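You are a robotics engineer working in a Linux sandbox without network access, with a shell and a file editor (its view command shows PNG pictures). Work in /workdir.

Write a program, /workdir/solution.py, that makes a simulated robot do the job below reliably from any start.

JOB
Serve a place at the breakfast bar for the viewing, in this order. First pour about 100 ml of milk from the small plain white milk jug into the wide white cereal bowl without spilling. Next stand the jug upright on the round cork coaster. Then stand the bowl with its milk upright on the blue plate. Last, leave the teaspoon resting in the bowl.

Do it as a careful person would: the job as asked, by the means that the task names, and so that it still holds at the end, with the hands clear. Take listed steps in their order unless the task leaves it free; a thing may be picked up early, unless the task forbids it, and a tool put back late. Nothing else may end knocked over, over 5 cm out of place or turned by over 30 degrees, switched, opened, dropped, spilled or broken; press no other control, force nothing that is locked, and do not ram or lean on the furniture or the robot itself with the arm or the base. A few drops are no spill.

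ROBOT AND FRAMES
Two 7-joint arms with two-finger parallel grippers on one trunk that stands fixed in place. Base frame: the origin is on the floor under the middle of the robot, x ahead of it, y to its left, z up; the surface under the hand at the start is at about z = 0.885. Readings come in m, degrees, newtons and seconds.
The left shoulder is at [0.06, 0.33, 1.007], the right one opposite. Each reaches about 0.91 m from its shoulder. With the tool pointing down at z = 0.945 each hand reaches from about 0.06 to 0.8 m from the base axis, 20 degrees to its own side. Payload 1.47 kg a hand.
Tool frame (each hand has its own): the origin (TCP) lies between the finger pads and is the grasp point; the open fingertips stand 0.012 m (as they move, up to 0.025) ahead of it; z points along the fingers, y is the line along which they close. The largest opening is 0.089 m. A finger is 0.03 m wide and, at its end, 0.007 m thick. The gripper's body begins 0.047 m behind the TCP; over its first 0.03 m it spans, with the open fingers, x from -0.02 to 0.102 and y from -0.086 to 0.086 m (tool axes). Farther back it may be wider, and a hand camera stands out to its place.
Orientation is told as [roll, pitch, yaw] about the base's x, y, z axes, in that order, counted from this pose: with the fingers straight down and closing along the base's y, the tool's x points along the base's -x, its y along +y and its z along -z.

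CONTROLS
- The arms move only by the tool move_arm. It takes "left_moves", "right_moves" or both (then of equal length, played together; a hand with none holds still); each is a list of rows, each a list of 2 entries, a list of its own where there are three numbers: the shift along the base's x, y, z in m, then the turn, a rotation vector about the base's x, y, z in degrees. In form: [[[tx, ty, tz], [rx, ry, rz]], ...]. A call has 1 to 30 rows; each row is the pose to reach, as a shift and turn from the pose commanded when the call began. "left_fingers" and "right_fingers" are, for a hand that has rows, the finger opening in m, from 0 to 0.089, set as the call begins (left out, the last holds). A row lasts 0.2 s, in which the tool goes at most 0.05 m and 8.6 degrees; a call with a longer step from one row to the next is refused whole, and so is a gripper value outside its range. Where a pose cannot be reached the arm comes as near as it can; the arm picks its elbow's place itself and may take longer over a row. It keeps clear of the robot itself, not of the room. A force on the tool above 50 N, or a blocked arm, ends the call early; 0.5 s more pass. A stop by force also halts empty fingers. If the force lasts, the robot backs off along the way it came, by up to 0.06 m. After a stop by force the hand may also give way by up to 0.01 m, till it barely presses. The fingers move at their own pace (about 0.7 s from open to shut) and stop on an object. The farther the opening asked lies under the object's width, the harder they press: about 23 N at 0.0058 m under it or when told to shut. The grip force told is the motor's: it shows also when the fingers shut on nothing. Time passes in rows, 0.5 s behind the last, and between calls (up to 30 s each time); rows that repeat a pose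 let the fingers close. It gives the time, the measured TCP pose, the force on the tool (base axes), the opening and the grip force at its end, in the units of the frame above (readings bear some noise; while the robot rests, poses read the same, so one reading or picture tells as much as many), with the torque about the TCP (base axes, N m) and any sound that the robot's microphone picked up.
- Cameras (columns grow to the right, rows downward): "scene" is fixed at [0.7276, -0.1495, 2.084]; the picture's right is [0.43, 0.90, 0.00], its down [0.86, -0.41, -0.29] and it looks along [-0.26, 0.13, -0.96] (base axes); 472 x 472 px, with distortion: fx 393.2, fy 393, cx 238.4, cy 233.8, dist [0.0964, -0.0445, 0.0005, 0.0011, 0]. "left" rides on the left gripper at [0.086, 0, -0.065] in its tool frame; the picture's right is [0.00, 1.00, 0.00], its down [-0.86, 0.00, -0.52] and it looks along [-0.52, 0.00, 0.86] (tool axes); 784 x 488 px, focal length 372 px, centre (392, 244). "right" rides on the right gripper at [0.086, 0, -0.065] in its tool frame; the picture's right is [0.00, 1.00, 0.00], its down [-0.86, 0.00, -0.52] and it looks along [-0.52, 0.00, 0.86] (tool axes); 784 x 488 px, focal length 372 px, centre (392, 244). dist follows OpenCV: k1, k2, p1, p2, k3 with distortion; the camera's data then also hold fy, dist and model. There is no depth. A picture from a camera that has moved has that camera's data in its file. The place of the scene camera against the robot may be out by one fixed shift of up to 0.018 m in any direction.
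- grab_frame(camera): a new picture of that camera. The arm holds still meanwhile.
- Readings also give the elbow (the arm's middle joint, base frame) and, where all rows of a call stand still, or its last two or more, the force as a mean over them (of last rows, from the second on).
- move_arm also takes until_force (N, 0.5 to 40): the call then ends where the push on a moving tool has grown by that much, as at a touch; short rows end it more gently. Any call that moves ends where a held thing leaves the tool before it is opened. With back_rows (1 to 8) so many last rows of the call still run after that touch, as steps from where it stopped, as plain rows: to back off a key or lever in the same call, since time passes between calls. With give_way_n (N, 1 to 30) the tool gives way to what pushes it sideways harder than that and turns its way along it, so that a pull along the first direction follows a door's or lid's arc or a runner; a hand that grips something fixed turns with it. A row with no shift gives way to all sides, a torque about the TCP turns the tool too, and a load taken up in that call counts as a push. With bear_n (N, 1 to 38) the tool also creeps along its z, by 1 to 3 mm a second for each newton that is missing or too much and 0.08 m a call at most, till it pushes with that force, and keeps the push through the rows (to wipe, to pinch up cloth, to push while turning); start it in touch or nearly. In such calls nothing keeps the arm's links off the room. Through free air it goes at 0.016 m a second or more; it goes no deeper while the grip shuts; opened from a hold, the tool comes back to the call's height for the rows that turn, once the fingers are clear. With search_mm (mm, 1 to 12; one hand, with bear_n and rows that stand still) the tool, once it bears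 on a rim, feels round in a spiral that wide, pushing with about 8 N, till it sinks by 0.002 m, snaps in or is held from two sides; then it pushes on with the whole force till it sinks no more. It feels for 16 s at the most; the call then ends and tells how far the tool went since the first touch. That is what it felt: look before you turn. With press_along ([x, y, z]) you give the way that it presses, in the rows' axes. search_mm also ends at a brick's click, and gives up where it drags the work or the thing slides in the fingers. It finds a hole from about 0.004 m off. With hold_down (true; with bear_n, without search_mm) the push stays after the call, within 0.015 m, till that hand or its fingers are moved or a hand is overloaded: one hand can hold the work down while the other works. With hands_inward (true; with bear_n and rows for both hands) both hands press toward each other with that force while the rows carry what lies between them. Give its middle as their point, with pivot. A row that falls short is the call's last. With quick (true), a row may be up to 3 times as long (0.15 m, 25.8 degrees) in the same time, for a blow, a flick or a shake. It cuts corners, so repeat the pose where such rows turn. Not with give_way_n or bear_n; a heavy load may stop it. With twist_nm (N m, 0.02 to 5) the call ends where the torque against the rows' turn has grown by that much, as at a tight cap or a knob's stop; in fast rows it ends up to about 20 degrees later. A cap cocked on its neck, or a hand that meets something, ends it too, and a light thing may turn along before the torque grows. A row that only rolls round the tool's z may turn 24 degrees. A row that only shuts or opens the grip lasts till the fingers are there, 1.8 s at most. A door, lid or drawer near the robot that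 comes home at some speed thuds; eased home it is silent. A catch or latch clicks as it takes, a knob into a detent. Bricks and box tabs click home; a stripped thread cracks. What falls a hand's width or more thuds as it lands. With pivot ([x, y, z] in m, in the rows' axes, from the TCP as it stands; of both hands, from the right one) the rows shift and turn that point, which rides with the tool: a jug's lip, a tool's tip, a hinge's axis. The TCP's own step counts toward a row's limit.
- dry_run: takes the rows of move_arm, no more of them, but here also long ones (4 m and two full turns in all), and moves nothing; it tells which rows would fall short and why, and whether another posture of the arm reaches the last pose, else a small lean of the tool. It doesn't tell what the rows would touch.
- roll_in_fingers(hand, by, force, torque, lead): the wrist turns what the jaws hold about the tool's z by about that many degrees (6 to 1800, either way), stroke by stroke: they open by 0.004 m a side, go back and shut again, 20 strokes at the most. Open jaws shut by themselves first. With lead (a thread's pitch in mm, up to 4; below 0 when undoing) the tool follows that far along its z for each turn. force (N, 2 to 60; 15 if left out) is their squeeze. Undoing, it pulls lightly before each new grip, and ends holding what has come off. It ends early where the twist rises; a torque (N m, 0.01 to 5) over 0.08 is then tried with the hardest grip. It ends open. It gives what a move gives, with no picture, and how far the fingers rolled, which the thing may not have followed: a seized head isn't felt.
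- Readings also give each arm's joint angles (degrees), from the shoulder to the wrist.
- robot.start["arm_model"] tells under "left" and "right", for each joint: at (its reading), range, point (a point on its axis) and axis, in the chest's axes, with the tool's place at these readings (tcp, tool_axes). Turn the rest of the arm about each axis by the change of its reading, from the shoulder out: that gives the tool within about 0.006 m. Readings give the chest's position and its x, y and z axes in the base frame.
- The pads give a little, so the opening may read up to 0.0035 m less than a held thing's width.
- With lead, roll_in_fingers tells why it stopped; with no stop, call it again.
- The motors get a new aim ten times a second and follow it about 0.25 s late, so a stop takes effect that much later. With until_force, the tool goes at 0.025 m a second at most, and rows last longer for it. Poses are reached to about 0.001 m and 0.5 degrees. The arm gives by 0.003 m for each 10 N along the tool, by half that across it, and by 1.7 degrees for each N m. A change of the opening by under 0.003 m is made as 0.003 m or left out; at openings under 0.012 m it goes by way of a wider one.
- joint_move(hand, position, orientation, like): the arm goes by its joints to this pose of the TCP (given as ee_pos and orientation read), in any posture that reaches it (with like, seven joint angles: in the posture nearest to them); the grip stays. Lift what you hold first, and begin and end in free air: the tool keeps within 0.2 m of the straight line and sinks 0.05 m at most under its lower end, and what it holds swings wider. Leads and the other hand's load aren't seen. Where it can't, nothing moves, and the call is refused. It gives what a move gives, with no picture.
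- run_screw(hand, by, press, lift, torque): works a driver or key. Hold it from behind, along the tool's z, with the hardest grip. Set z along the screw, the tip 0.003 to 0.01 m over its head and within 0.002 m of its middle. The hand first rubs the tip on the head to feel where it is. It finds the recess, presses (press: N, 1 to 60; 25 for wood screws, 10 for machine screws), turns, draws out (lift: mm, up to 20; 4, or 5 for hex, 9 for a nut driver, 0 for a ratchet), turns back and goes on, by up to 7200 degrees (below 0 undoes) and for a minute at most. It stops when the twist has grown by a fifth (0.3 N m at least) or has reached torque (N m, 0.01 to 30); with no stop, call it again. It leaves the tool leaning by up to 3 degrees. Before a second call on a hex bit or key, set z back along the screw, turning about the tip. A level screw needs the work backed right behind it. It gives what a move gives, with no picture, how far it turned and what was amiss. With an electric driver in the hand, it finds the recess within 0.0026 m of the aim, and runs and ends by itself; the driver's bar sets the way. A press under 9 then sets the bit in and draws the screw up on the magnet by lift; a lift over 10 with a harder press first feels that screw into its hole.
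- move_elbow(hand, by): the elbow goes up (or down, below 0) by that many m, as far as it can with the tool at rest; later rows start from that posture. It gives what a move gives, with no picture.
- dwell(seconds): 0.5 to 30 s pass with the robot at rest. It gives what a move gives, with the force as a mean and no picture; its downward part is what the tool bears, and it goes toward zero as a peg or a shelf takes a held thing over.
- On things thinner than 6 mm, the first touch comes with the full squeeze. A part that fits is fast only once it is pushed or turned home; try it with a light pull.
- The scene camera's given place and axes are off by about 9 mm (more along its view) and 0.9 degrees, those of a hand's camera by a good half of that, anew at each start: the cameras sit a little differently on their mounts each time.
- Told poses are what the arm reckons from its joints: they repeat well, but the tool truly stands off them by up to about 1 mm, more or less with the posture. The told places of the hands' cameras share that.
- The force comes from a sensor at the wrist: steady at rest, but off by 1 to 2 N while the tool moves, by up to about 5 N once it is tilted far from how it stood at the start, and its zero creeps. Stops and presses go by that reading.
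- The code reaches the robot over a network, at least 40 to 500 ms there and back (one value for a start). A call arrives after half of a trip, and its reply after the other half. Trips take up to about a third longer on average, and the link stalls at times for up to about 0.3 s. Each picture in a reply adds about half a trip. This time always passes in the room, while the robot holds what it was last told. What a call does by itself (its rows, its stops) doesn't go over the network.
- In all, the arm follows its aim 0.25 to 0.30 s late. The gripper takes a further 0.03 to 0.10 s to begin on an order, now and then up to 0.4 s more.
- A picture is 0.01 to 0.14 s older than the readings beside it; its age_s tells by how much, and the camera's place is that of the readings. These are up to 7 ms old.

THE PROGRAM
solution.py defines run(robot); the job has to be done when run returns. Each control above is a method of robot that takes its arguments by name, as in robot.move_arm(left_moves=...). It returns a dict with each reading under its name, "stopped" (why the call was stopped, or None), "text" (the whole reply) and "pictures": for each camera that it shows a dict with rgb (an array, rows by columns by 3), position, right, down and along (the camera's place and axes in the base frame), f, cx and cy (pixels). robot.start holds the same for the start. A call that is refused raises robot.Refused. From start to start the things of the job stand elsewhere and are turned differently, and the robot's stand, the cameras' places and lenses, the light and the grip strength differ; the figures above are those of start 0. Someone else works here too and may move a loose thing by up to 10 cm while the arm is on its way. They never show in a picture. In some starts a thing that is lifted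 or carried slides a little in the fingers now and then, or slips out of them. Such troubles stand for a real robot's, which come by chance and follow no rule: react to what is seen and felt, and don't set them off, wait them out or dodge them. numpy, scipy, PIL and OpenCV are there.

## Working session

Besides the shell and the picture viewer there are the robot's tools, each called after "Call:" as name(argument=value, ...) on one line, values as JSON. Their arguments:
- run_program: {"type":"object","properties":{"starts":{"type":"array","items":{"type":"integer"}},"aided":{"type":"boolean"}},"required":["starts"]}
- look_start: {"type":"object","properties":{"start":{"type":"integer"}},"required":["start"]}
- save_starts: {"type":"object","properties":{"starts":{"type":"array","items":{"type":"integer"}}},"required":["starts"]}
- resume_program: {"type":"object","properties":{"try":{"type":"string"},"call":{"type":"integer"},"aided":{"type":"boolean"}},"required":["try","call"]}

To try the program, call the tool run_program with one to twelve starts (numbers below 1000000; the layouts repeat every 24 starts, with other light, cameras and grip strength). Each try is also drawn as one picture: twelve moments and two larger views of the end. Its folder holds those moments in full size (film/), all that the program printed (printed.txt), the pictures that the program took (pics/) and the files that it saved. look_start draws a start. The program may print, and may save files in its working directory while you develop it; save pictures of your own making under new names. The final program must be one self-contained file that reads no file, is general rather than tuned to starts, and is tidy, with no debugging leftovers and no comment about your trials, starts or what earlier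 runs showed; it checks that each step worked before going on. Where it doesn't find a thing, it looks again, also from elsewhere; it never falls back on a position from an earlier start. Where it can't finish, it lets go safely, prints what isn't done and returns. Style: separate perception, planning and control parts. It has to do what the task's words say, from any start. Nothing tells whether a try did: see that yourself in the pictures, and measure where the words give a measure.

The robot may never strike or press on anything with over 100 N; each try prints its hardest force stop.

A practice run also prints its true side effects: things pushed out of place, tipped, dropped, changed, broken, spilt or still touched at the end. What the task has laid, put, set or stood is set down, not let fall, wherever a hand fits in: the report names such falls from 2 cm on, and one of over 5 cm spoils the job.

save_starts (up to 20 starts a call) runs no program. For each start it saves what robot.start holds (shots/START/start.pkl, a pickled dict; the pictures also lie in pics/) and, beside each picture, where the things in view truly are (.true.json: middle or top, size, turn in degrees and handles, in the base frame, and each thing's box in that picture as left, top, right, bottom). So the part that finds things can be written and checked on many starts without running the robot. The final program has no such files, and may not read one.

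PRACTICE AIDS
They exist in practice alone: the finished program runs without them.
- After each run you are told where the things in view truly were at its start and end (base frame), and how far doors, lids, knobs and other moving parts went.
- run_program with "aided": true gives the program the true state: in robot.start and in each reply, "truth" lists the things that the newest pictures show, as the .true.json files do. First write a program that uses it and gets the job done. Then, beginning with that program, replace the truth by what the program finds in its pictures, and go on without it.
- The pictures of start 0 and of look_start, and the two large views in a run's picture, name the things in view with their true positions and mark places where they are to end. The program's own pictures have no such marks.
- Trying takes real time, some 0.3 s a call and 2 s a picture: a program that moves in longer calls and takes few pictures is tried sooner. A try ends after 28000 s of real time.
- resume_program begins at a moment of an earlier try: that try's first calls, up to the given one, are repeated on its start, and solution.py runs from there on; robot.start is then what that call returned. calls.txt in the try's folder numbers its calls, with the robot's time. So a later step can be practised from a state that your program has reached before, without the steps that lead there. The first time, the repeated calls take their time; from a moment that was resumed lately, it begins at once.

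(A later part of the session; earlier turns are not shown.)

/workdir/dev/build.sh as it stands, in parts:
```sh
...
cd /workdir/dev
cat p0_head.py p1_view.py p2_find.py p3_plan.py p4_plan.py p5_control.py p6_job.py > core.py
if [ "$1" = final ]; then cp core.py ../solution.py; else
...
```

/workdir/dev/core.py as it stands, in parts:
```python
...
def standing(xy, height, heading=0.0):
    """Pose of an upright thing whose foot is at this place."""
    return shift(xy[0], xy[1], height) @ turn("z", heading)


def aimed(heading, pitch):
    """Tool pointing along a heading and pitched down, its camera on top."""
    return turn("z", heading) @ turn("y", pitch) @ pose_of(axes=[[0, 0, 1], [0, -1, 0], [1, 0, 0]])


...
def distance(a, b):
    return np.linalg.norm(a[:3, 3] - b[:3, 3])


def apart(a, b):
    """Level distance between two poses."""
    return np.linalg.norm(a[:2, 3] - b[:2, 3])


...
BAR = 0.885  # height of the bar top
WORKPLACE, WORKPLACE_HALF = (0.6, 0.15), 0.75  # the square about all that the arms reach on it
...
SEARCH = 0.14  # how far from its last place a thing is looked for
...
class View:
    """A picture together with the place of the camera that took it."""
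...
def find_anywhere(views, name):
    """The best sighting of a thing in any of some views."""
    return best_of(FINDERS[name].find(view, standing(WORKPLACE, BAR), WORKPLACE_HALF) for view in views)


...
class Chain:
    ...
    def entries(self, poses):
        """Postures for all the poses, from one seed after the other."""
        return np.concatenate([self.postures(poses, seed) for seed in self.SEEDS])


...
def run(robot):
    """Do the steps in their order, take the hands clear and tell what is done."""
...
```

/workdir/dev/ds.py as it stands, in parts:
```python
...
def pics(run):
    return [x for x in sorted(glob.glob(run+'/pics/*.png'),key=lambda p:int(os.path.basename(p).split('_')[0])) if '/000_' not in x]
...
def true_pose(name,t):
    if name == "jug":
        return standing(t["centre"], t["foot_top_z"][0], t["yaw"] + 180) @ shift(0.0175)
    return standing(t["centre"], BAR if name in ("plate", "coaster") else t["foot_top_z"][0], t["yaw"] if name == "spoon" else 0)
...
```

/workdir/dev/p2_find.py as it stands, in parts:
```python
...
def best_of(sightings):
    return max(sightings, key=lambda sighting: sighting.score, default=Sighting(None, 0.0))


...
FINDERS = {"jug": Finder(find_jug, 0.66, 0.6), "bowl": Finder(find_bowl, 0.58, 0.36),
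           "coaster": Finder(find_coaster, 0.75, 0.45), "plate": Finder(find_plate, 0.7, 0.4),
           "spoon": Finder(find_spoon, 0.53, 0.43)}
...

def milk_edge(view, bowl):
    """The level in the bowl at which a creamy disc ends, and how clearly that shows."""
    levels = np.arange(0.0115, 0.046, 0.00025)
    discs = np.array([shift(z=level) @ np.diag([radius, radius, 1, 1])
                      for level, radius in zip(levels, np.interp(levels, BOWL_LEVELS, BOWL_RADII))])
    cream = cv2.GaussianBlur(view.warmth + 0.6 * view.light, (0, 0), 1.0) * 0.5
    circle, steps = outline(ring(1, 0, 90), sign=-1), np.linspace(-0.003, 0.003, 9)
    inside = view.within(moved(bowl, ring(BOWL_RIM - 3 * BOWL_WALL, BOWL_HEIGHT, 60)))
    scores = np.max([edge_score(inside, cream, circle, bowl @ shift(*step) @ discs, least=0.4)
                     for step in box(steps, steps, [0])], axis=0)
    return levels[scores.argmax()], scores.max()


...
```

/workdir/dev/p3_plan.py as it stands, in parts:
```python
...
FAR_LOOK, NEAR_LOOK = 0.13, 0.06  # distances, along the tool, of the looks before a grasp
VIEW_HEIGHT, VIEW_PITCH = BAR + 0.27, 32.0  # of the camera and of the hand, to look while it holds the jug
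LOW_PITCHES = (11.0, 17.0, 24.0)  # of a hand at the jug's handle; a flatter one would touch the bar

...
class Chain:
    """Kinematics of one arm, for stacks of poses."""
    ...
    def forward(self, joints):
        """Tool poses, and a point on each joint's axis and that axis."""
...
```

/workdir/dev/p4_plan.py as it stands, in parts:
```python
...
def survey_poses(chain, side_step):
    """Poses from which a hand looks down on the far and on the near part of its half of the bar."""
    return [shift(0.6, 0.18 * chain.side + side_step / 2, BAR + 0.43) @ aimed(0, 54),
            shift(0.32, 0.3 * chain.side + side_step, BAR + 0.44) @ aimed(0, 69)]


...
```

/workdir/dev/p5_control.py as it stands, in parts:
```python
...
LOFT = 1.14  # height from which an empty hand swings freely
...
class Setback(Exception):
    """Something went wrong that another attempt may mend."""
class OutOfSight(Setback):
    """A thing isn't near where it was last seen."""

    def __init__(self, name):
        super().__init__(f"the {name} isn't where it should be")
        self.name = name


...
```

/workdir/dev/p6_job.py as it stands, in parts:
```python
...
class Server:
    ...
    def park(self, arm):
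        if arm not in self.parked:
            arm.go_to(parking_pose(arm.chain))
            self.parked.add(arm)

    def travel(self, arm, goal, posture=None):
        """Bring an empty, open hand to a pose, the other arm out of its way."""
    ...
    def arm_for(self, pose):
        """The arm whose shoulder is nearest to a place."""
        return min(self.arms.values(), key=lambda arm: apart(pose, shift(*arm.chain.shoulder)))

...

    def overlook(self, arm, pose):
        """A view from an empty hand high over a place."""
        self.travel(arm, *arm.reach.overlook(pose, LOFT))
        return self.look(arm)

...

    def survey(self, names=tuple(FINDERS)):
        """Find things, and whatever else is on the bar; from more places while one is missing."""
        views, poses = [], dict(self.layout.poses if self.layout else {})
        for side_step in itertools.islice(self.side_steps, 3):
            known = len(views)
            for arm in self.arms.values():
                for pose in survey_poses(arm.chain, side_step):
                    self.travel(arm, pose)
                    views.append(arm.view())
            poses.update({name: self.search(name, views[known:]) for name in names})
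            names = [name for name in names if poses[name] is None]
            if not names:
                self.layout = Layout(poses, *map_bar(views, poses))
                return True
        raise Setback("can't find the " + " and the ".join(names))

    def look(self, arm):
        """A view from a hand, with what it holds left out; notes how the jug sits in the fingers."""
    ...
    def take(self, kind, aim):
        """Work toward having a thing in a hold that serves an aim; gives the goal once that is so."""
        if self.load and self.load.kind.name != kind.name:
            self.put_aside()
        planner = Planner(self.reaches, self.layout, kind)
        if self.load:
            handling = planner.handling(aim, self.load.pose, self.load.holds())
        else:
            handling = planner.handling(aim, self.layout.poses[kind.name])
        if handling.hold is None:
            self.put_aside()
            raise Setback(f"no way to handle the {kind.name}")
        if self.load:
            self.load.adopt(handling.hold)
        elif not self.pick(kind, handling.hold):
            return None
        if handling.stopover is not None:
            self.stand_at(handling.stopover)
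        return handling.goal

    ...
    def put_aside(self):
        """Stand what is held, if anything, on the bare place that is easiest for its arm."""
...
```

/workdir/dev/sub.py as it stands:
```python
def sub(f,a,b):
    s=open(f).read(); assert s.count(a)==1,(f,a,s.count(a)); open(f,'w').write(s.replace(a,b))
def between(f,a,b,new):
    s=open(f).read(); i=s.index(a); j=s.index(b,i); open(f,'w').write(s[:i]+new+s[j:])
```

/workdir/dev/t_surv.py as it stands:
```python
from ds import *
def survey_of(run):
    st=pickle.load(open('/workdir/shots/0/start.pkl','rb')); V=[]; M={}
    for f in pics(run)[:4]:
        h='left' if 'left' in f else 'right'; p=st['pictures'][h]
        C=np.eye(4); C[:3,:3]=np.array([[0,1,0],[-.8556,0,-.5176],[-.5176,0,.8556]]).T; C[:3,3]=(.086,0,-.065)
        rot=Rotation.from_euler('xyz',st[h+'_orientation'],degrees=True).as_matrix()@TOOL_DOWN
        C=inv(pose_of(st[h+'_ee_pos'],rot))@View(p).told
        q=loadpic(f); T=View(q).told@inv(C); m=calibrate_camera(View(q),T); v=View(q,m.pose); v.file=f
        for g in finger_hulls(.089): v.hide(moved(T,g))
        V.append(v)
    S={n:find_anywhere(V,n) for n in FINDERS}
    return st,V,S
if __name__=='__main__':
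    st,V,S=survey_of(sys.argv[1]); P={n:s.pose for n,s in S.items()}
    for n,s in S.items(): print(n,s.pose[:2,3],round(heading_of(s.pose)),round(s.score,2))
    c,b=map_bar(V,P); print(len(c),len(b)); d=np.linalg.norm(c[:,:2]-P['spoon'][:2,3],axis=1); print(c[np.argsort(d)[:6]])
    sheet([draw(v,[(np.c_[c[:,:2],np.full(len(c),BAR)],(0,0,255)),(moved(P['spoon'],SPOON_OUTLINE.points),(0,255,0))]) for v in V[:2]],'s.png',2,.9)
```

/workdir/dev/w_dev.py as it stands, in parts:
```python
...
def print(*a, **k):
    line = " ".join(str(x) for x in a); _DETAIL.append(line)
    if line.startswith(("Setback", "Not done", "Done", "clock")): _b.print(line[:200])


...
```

View /workdir/pics/s.png

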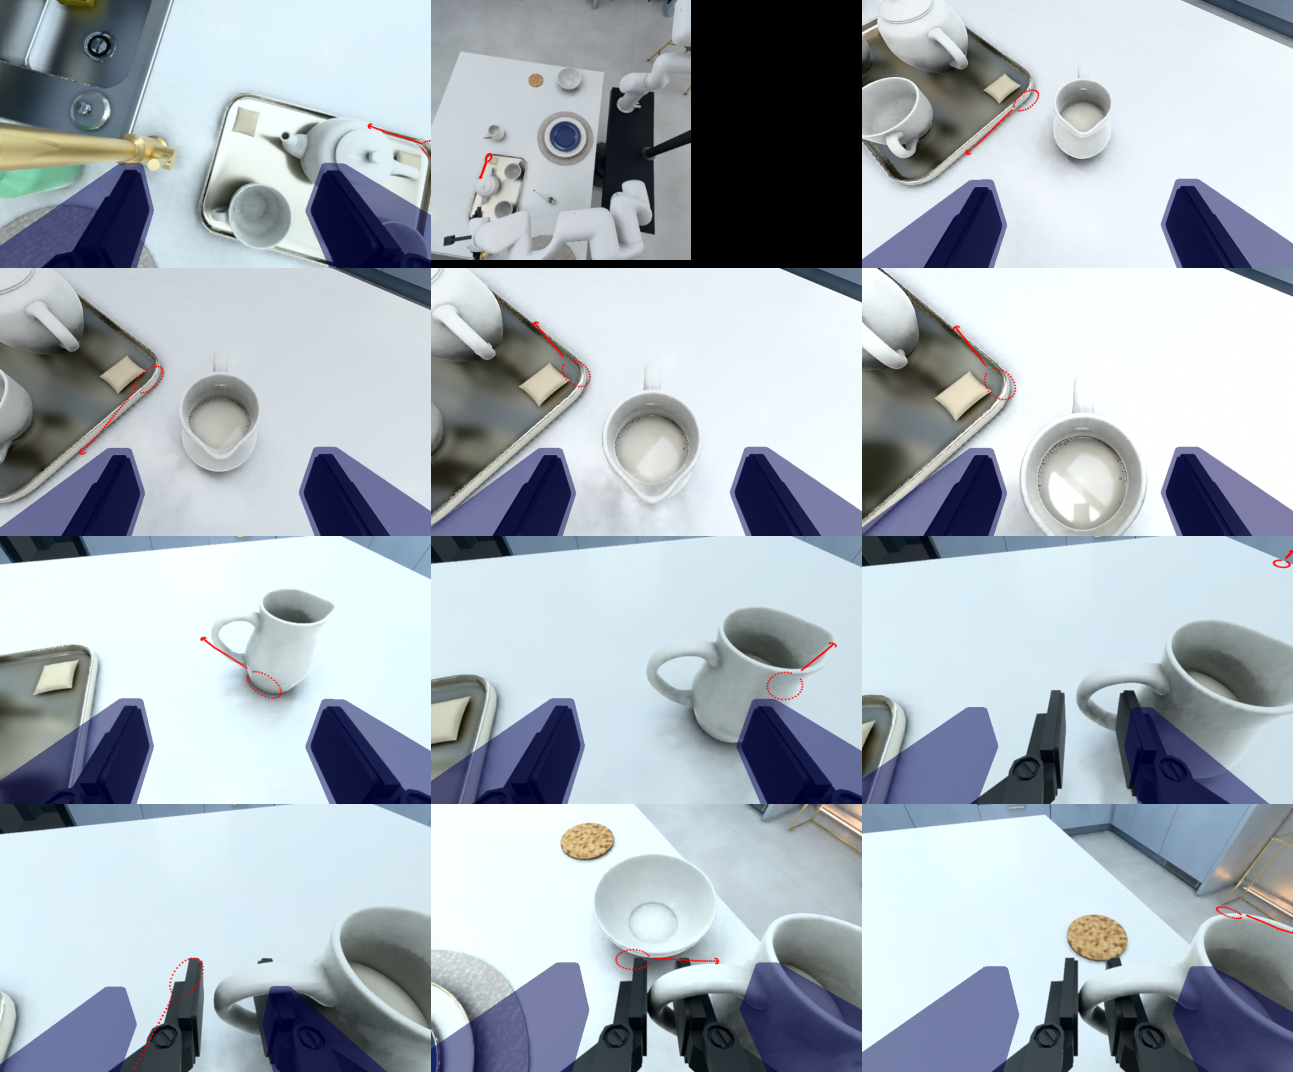

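```bash
cd /workdir/dev; export OMP_NUM_THREADS=1 OPENBLAS_NUM_THREADS=1; cat > t_sv.py <<'EOF'
from t_surv import *
from multiprocessing import Pool
import re
TR={}
for e in entries('0[345]*',['spoon']):
    t=e['truth'].get('teaspoon')
    if t and e['n']<=4: TR[int(e['name'].split('start')[1])%24]=true_pose('spoon',t)
def one(run):
    try: st,V,_=survey_of(run,False)
    except Exception as x: return []
    T=TR[int(run.split('start')[1])%24]; out=[]
    for k,v in enumerate(V):
        s=find_anywhere([v],'spoon'); out.append((os.path.basename(run),k,s.score,apart(s.pose,T),s.pose))
    return out
if __name__=='__main__':
    seen={}
    for r in sorted(glob.glob('/workdir/runs/0[45]*')):
        if len(pics(r))>=4 and not os.path.basename(r).startswith(('051','052','044','045','046','047')): seen[r.split('start')[1]]=r
    print(len(TR),len(seen))
    with Pool(2) as p: R=sum(p.map(one,list(seen.values())),[])
    pickle.dump(R,open('/tmp/sv.pkl','wb'))
    B={}
    for n,k,s,d,_ in R: B.setdefault(n,[0,0]); B[n][int(d>.02)]=max(B[n][int(d>.02)],s)
    A=np.array(list(B.values())); print('true',np.sort(A[:,0])[:20].round(2),np.median(A[:,0])); print('false',np.sort(A[:,1])[::-1][:20].round(2),np.median(A[:,1]))
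    print([(n,np.round(b,2).tolist()) for n,b in B.items() if b[0]<.53 or b[1]>.46])
EOF
sed -i 's/def survey_of(run):/def survey_of(run,find=True):/; s/for n in FINDERS}/for n in FINDERS if find}/' t_surv.py; time python3 t_sv.py
```

```text
24 93
true [0.42 0.47 0.48 0.54 0.54 0.55 0.56 0.56 0.57 0.58 0.59 0.6  0.6  0.61 0.61 0.61 0.61 0.61 0.62 0.62] 0.7240629720605858
false [0.47 0.47 0.45 0.44 0.44 0.43 0.43 0.43 0.43 0.43 0.43 0.42 0.42 0.41 0.41 0.41 0.41 0.41 0.41 0.4 ] 0.352945577441718
[('042_start116', [0.47, 0.37]), ('048_start119', [0.48, 0.32]), ('048_start144', [0.61, 0.47]), ('049_start203', [0.78, 0.47]), ('055_start212', [0.42, 0.4])]
real	8m7.133s
user	14m59.594s
sys	0m33.497s
```

```bash
cd /workdir; python3 - <<'EOF'
import json,glob
S={}
for f in glob.glob('shots/20/pics/*.true.json')+glob.glob('shots/0/pics/*.true.json'):
    d=json.load(open(f)); d=d if isinstance(d,list) else d.get('things',d)
    for t in d: S.setdefault(t['name'],(f[:8],t.get('centre'),t.get('size'),t.get('foot_top_z')))
for k,v in S.items():
    if any(w in k for w in('tap','liquid','sink','teapot')): print(k,v)
EOF
cat runs/055_start212/pics/017_left.json | head -c 400; echo; grep -n "find_anywhere" dev/*.py | grep -v "^dev/t_\|core" ; cat runs/055_start214/calls.txt | sed -n 22,60p | tr '\n' ';'
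```

```text
tap lever ('shots/20', [0.74, 0.594, 0.966], None, None)
washing-up liquid pump ('shots/20', [0.688, 0.78, 1.043], None, None)
{"position": [0.7731, 0.5226, 1.2422], "right": [0.2639, -0.9645, -0.0005], "down": [-0.9609, -0.2629, -0.0876], "along": [0.0843, 0.0236, -0.9961], "f": 372.1, "cx": 392.0, "cy": 244.0, "age_s": 0.032}
dev/p2_find.py:186:def find_anywhere(views, name):
dev/p6_job.py:119:        finder, best = FINDERS[name], find_anywhere(views, name)
dev/p6_job.py:128:        best = find_anywhere([View(self.robot.grab_frame(camera="scene")["pictures"]["scene"])], name)
22 53.9 s grab_frame;23 55.9 s move_arm;24 57.8 s move_arm;25 59.2 s dwell;26 60.0 s dry_run;27 61.2 s dwell;28 61.7 s dry_run;29 62.9 s dwell;30 64.2 s move_arm;31 65.4 s dwell;32 66.2 s dry_run;33 70.6 s move_arm;34 75.2 s move_arm;35 75.3 s grab_frame;36 76.5 s dry_run;37 81.3 s move_arm;38 81.4 s grab_frame;39 82.8 s move_arm;40 84.5 s move_arm;41 85.5 s move_arm;42 87.4 s move_arm;43 88.7 s move_arm;44 88.8 s grab_frame;45 90.2 s move_arm;46 91.8 s move_arm;47 91.9 s grab_frame;48 92.9 s move_arm;49 95.2 s move_arm;50 96.4 s move_arm;51 98.0 s dry_run;52 99.9 s move_arm;53 103.1 s joint_move;54 106.7 s move_arm;55 106.8 s grab_frame;56 111.2 s move_arm;57 111.3 s grab_frame;58 114.2 s move_arm;59 115.5 s move_arm;60 117.3 s move_arm;
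```

View /workdir/runs/055_start214/film.png

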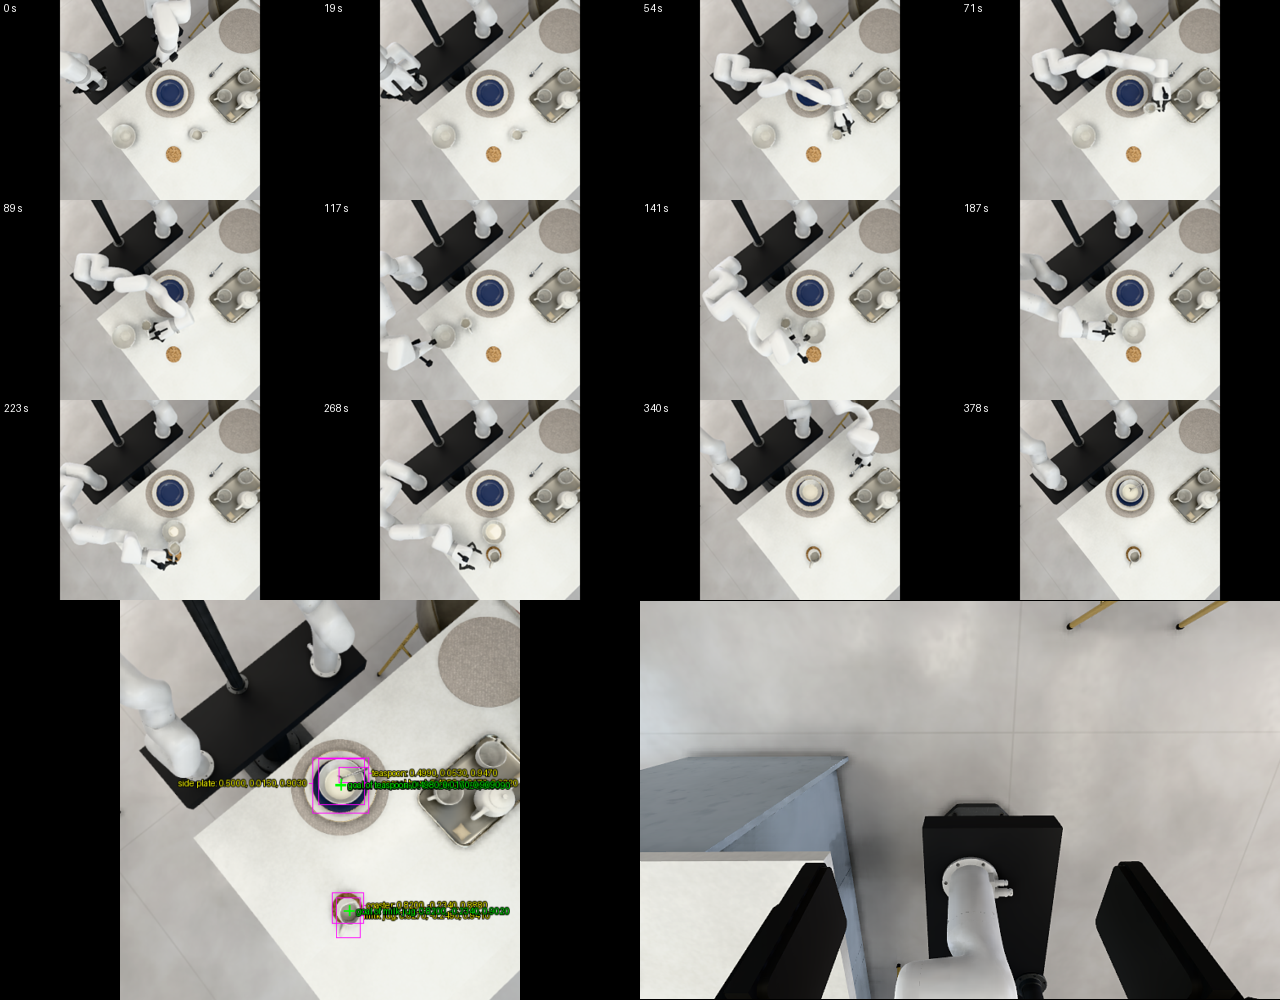

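```bash
cd /workdir/dev; export OMP_NUM_THREADS=1 OPENBLAS_NUM_THREADS=1; python3 - <<'EOF'
from sub import *
between('p2_find.py','def find_anywhere(','def milk_edge(','''def find_anywhere(views, name):
    """The best sighting of a thing in each of some views; the surest first, and no place twice."""
    sightings = [FINDERS[name].find(view, standing(WORKPLACE, BAR), WORKPLACE_HALF) for view in views]
    found = []
    for sighting in sorted(sightings, key=lambda sighting: -sighting.score):
        if sighting.score > 0 and all(apart(sighting.pose, other.pose) > 0.04 for other in found):
            found.append(sighting)
    return found


''')
between('p6_job.py','    def overlook(self, arm, pose):','    def survey(','''    def overlook(self, arm, pose, height=LOFT):
        """A view from an empty hand high over a place."""
        self.travel(arm, *arm.reach.overlook(pose, height))
        return self.look(arm)

    def search(self, name, views):
        """A thing's pose, or None.  Unless some views show it surely, a hand looks at
        each place where they or the scene camera seem to show it."""
        finder, hints = FINDERS[name], find_anywhere(views, name)
        if best_of(hints).score > finder.anywhere:
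            return best_of(hints).pose
        for arm in self.arms.values():
            self.park(arm)
        hints += find_anywhere([View(self.robot.grab_frame(camera="scene")["pictures"]["scene"])], name)
        confirmed = []
        for place, score in hints:
            if score > finder.nearby - 0.1:
                sighting = finder.find(self.overlook(self.arm_for(place), place, SURVEY_HEIGHT), place, SEARCH)
                if sighting.score > finder.anywhere:
                    return sighting.pose
                if sighting.score > finder.nearby and apart(sighting.pose, place) < 0.03:
                    confirmed.append(sighting)
        return best_of(confirmed).pose

''')
sub('p6_job.py','''                sighting = finder.find(self.overlook(self.arm_for(place), place, SURVEY_HEIGHT), place, SEARCH)
''','''                view = self.overlook(self.arm_for(place), place, SURVEY_HEIGHT)
                sighting = finder.find(view, place, SEARCH)
''')
sub('p6_job.py','''            self.put_aside()
            raise Setback(f"no way to handle the {kind.name}")''','''            raise OutOfSight(kind.name, "can't be handled from where it seems to be")''')
sub('p5_control.py','''    """A thing isn't near where it was last seen."""

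    def __init__(self, name):
        super().__init__(f"the {name} isn't where it should be")''','''    """A thing has to be searched for anew."""

    def __init__(self, name, trouble="isn't where it should be"):
        super().__init__(f"the {name} {trouble}")''')
sub('p3_plan.py','''VIEW_HEIGHT, VIEW_PITCH = BAR + 0.27, 32.0  # of the camera and of the hand, to look while it holds the jug
''','''SURVEY_HEIGHT = BAR + 0.43  # of a hand that looks over things unknown
VIEW_HEIGHT, VIEW_PITCH = BAR + 0.27, 32.0  # of the camera and of the hand, to look while it holds the jug
''')
sub('p4_plan.py','BAR + 0.43) @ aimed(0, 54)','SURVEY_HEIGHT) @ aimed(0, 54)')
sub('p4_plan.py','BAR + 0.44) @ aimed(0, 69)','SURVEY_HEIGHT + 0.01) @ aimed(0, 69)')
EOF
cat t_plan.py; python3 - <<'EOF'
from ds import *
st=pickle.load(open('/workdir/shots/0/start.pkl','rb')); ch=Chain(st,'right')
L=pickle.load(open('/workdir/runs/053_start166/log.pkl','rb'))
for e in L:
    if e['kind']=='move' and 15<=e['call']<=24:
        j=np.radians(e['b'])[None]; t,p,a=ch.forward(j); lo,hi=ch.limits
        print(e['call'],e['b'],round(np.linalg.norm(p[0,4]-ch.shoulder),4),np.degrees(np.minimum(j-lo,hi-j)).min().round(),distance(t[0],e['p1']).round(4))
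print(np.degrees(ch.limits))
D=[]
for e in entries('05[34]*',['move']):
    c=Chain(st,e['hand']); t,p,a=c.forward(np.radians(e['b'])[None]); D.append((np.linalg.norm(p[0,4]-c.shoulder),e['name']))
M={}
for d,n in D: M[n]=max(M.get(n,0),d)
print({k[-3:]:round(float(v),3) for k,v in M.items()})
EOF
```

```text
from ds import *
from t_hand import truth
from multiprocessing import Pool
Kind=namedtuple('Kind','name grips')
K={'jug':Kind('jug',jug_grips()),'bowl':Kind('bowl',bowl_grips()),'spoon':Kind('spoon',spoon_grips(-0.013))}
SLID=os.environ.get('SLID'); JIT=int(os.environ.get('JIT',0))
def true_layout(s):
    T=truth(s); j=T['milk jug']
    P={'jug':standing(j['centre'],BAR,j['yaw']+180)@shift(.0175),'bowl':standing(T['cereal bowl']['centre'],BAR),'coaster':standing(T['coaster']['centre'],BAR),'plate':standing(T['side plate']['centre'],BAR),'spoon':standing(T['teaspoon']['centre'],BAR,T['teaspoon']['yaw'])}
    if JIT:
        rng=np.random.default_rng(JIT*100+s); n=['jug','jug','bowl','coaster','spoon'][rng.integers(5)]; a=rng.uniform(0,7); P[n]=shift(.08*np.cos(a),.08*np.sin(a))@P[n]@turn('z',rng.uniform(-30,30))
    F=standing(T['side plate']['centre'],0,T['side plate']['yaw']+90)
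    cl=[(*moved(F,np.array([[.31+x,.34+y,0]]))[0,:2],.028,BAR+min(.14,.06+1.5*min(.12-abs(x),.18-abs(y)))) for x in np.linspace(-.11,.11,6) for y in np.linspace(-.17,.17,9)]
    return Layout(P,np.array(cl),box(np.arange(.2,1,.02),np.arange(-.6,.8,.02),[0])[:,:2])
def desc(p):
    if p.hold is None: return 'NONE'
    g=p.hold.grip; z=g[:3,2]
    return f"{p.hold.hand[0]}(p{-np.degrees(np.arcsin(z[2])):.0f},{bearing(z):.0f})c{p.cost:.1f}"+(f"stop({p.stopover[0,3]:.2f},{p.stopover[1,3]:.2f},{heading_of(p.stopover):.0f})" if p.stopover is not None else "")
def variants(h): return [h._replace(grip=pitched(h.grip,p),cost=(turned_by(pitched(h.grip,p),h.grip)/6)**2) for p in LOW_PITCHES]
def chain_of(R,L,name,aimf,held=None,at=None,ways=None):
    o=''
    for _ in range(4):
        aim=aimf(L); here=at if held else L.poses[name]; held=held and variants(held); p=Planner(R,L,K[name]).handling(aim,here,held); o+=desc(p)
        if p.hold is None and held:
            so=L.stopovers(name,here); p=Planner(R,L,K[name]).direct(so,here,held)
            if p.hold: p=p._replace(stopover=p.goal[0]); o+='>'+desc(p)
        if p.hold is None: return o,None,None
        h=p.hold; r=R[h.hand]; a=at if held else shift(z=h.style.lift)@here
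        b=shift(z=h.style.lift)@p.stopover if p.stopover is not None else p.goal[0] if aim.target is None else viewing(p.goal[0]@h.grip,aim.target)@inv(h.grip)
        rest=p.goal@h.grip if p.stopover is None else (p.stopover@h.grip)[None]
        w=np.array(r.low_way(name,L,h,a@h.grip,np.r_[(b@h.grip)[None],rest])[0]); F=(w@inv(h.grip))[:,:3,3]
        st,J=r.course(h.joints,np.r_[w,rest][None],L.posts(name),L.clutter)
        d=np.linalg.norm(np.diff(F,axis=0),axis=1); o+=f"[{d.sum():.2f} s{st[0]:.1f}] "; ways.append(F)
        if p.stopover is None:
            if not aim.afterwards: L.poses[name]=p.goal[-1]
            h=h._replace(joints=J[0,len(w)-1],cost=0.0)
            if SLID and aim.afterwards:
                t=b@h.grip; pin=shift(*h.grip[:3,3]); z=h.grip[:3,2]
                g=pitched(pin@turn('y',-18)@turn('x',np.sign(z[1])*np.degrees(np.arcsin(-z[2])))@inv(pin)@h.grip,11); h=h._replace(grip=g); b=t@inv(g)
            return o,h,b
        L.poses[name]=p.stopover; held=None
    return o+'LOOP',None,None
def one(s):
    d=pickle.load(open(f'../shots/{s}/start.pkl','rb')); C={h:Chain(d,h) for h in('left','right')}
    R={'left':Reach(C['left'],C['right'].shoulder),'right':Reach(C['right'],C['left'].shoulder)}; L=true_layout(s); t0=time.time(); W=[]
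    im=np.full((260,330,3),255,np.uint8); px=lambda p:(int(190-p[1]*250),int(280-p[0]*250))
    for x,y,r,t in L.all_posts(None): cv2.circle(im,px((x,y)),int(r*250),(120,120,120),1)
    cv2.putText(im,str(s),(2,14),0,.5,(0,0,0),1)
    pl=place_for_bowl(R,L,K['jug']); pre=''
    if pl is not None: pre=f'BOWL({pl[0,3]:.2f},{pl[1,3]:.2f}) '; L.poses['bowl']=pl; cv2.circle(im,px(pl[:2,3]),18,(255,0,0),1)
    a,h,at=chain_of(R,L,'jug',aim_to_pour,ways=W)
    if SLID and h: a+='|P '+desc(Planner(R,L,K['jug']).direct(aim_to_pour(L)._replace(afterwards=None),at,variants(h)))
    b=chain_of(R,L,'jug',aim_at_coaster,h,at,W)[0]; c=chain_of(R,L,'bowl',aim_at_plate,ways=W)[0]; e=chain_of(R,L,'spoon',aim_into_bowl,ways=W)[0]
    for F in W:
        for p,q in zip(F,F[1:]): z=q[2]-BAR; cv2.line(im,px(p),px(q),(0,160,0) if z<.035 else (0,170,255) if z<.06 else (0,0,255),2)
    print(s,pre+a,'|CO',b,'|B',c,'|S',e,f'{time.time()-t0:.0f}s',flush=True); return im
if __name__=='__main__':
    with Pool(2) as p: sheet(p.map(one,[int(x) for x in sys.argv[2:]] or range(24),1),sys.argv[1],5,1.0)
15 [60.0, 69.5, -47.9, 53.0, -43.0, 45.2, 101.9] 0.6267 49.0 0.0004
18 [58.8, 70.3, -47.7, 51.6, -42.8, 45.1, 101.5] 0.6287 48.0 0.0008
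19 [53.4, 74.2, -46.6, 43.3, -41.1, 45.9, 98.9] 0.6386 44.0 0.0005
21 [42.4, 84.0, -45.4, 21.3, -36.3, 51.0, 92.4] 0.6487 24.0 0.0005
24 [42.6, 82.0, -45.2, 21.7, -35.9, 51.2, 90.7] 0.6487 25.0 0.0005
[[-175. -116. -175.   -3. -175.  -95. -175.]
 [ 175.  118.  175.  181.  175.  178.  175.]]
{'164': 0.64, '165': 0.617, '166': 0.649, '167': 0.639, '168': 0.621, '169': 0.62, '170': 0.613, '171': 0.634, '172': 0.62, '173': 0.626, '174': 0.63, '175': 0.634, '176': 0.6, '177': 0.617, '178': 0.615, '179': 0.614, '180': 0.625, '181': 0.611, '182': 0.619, '183': 0.617, '184': 0.575, '185': 0.61, '186': 0.619, '187': 0.616}
```

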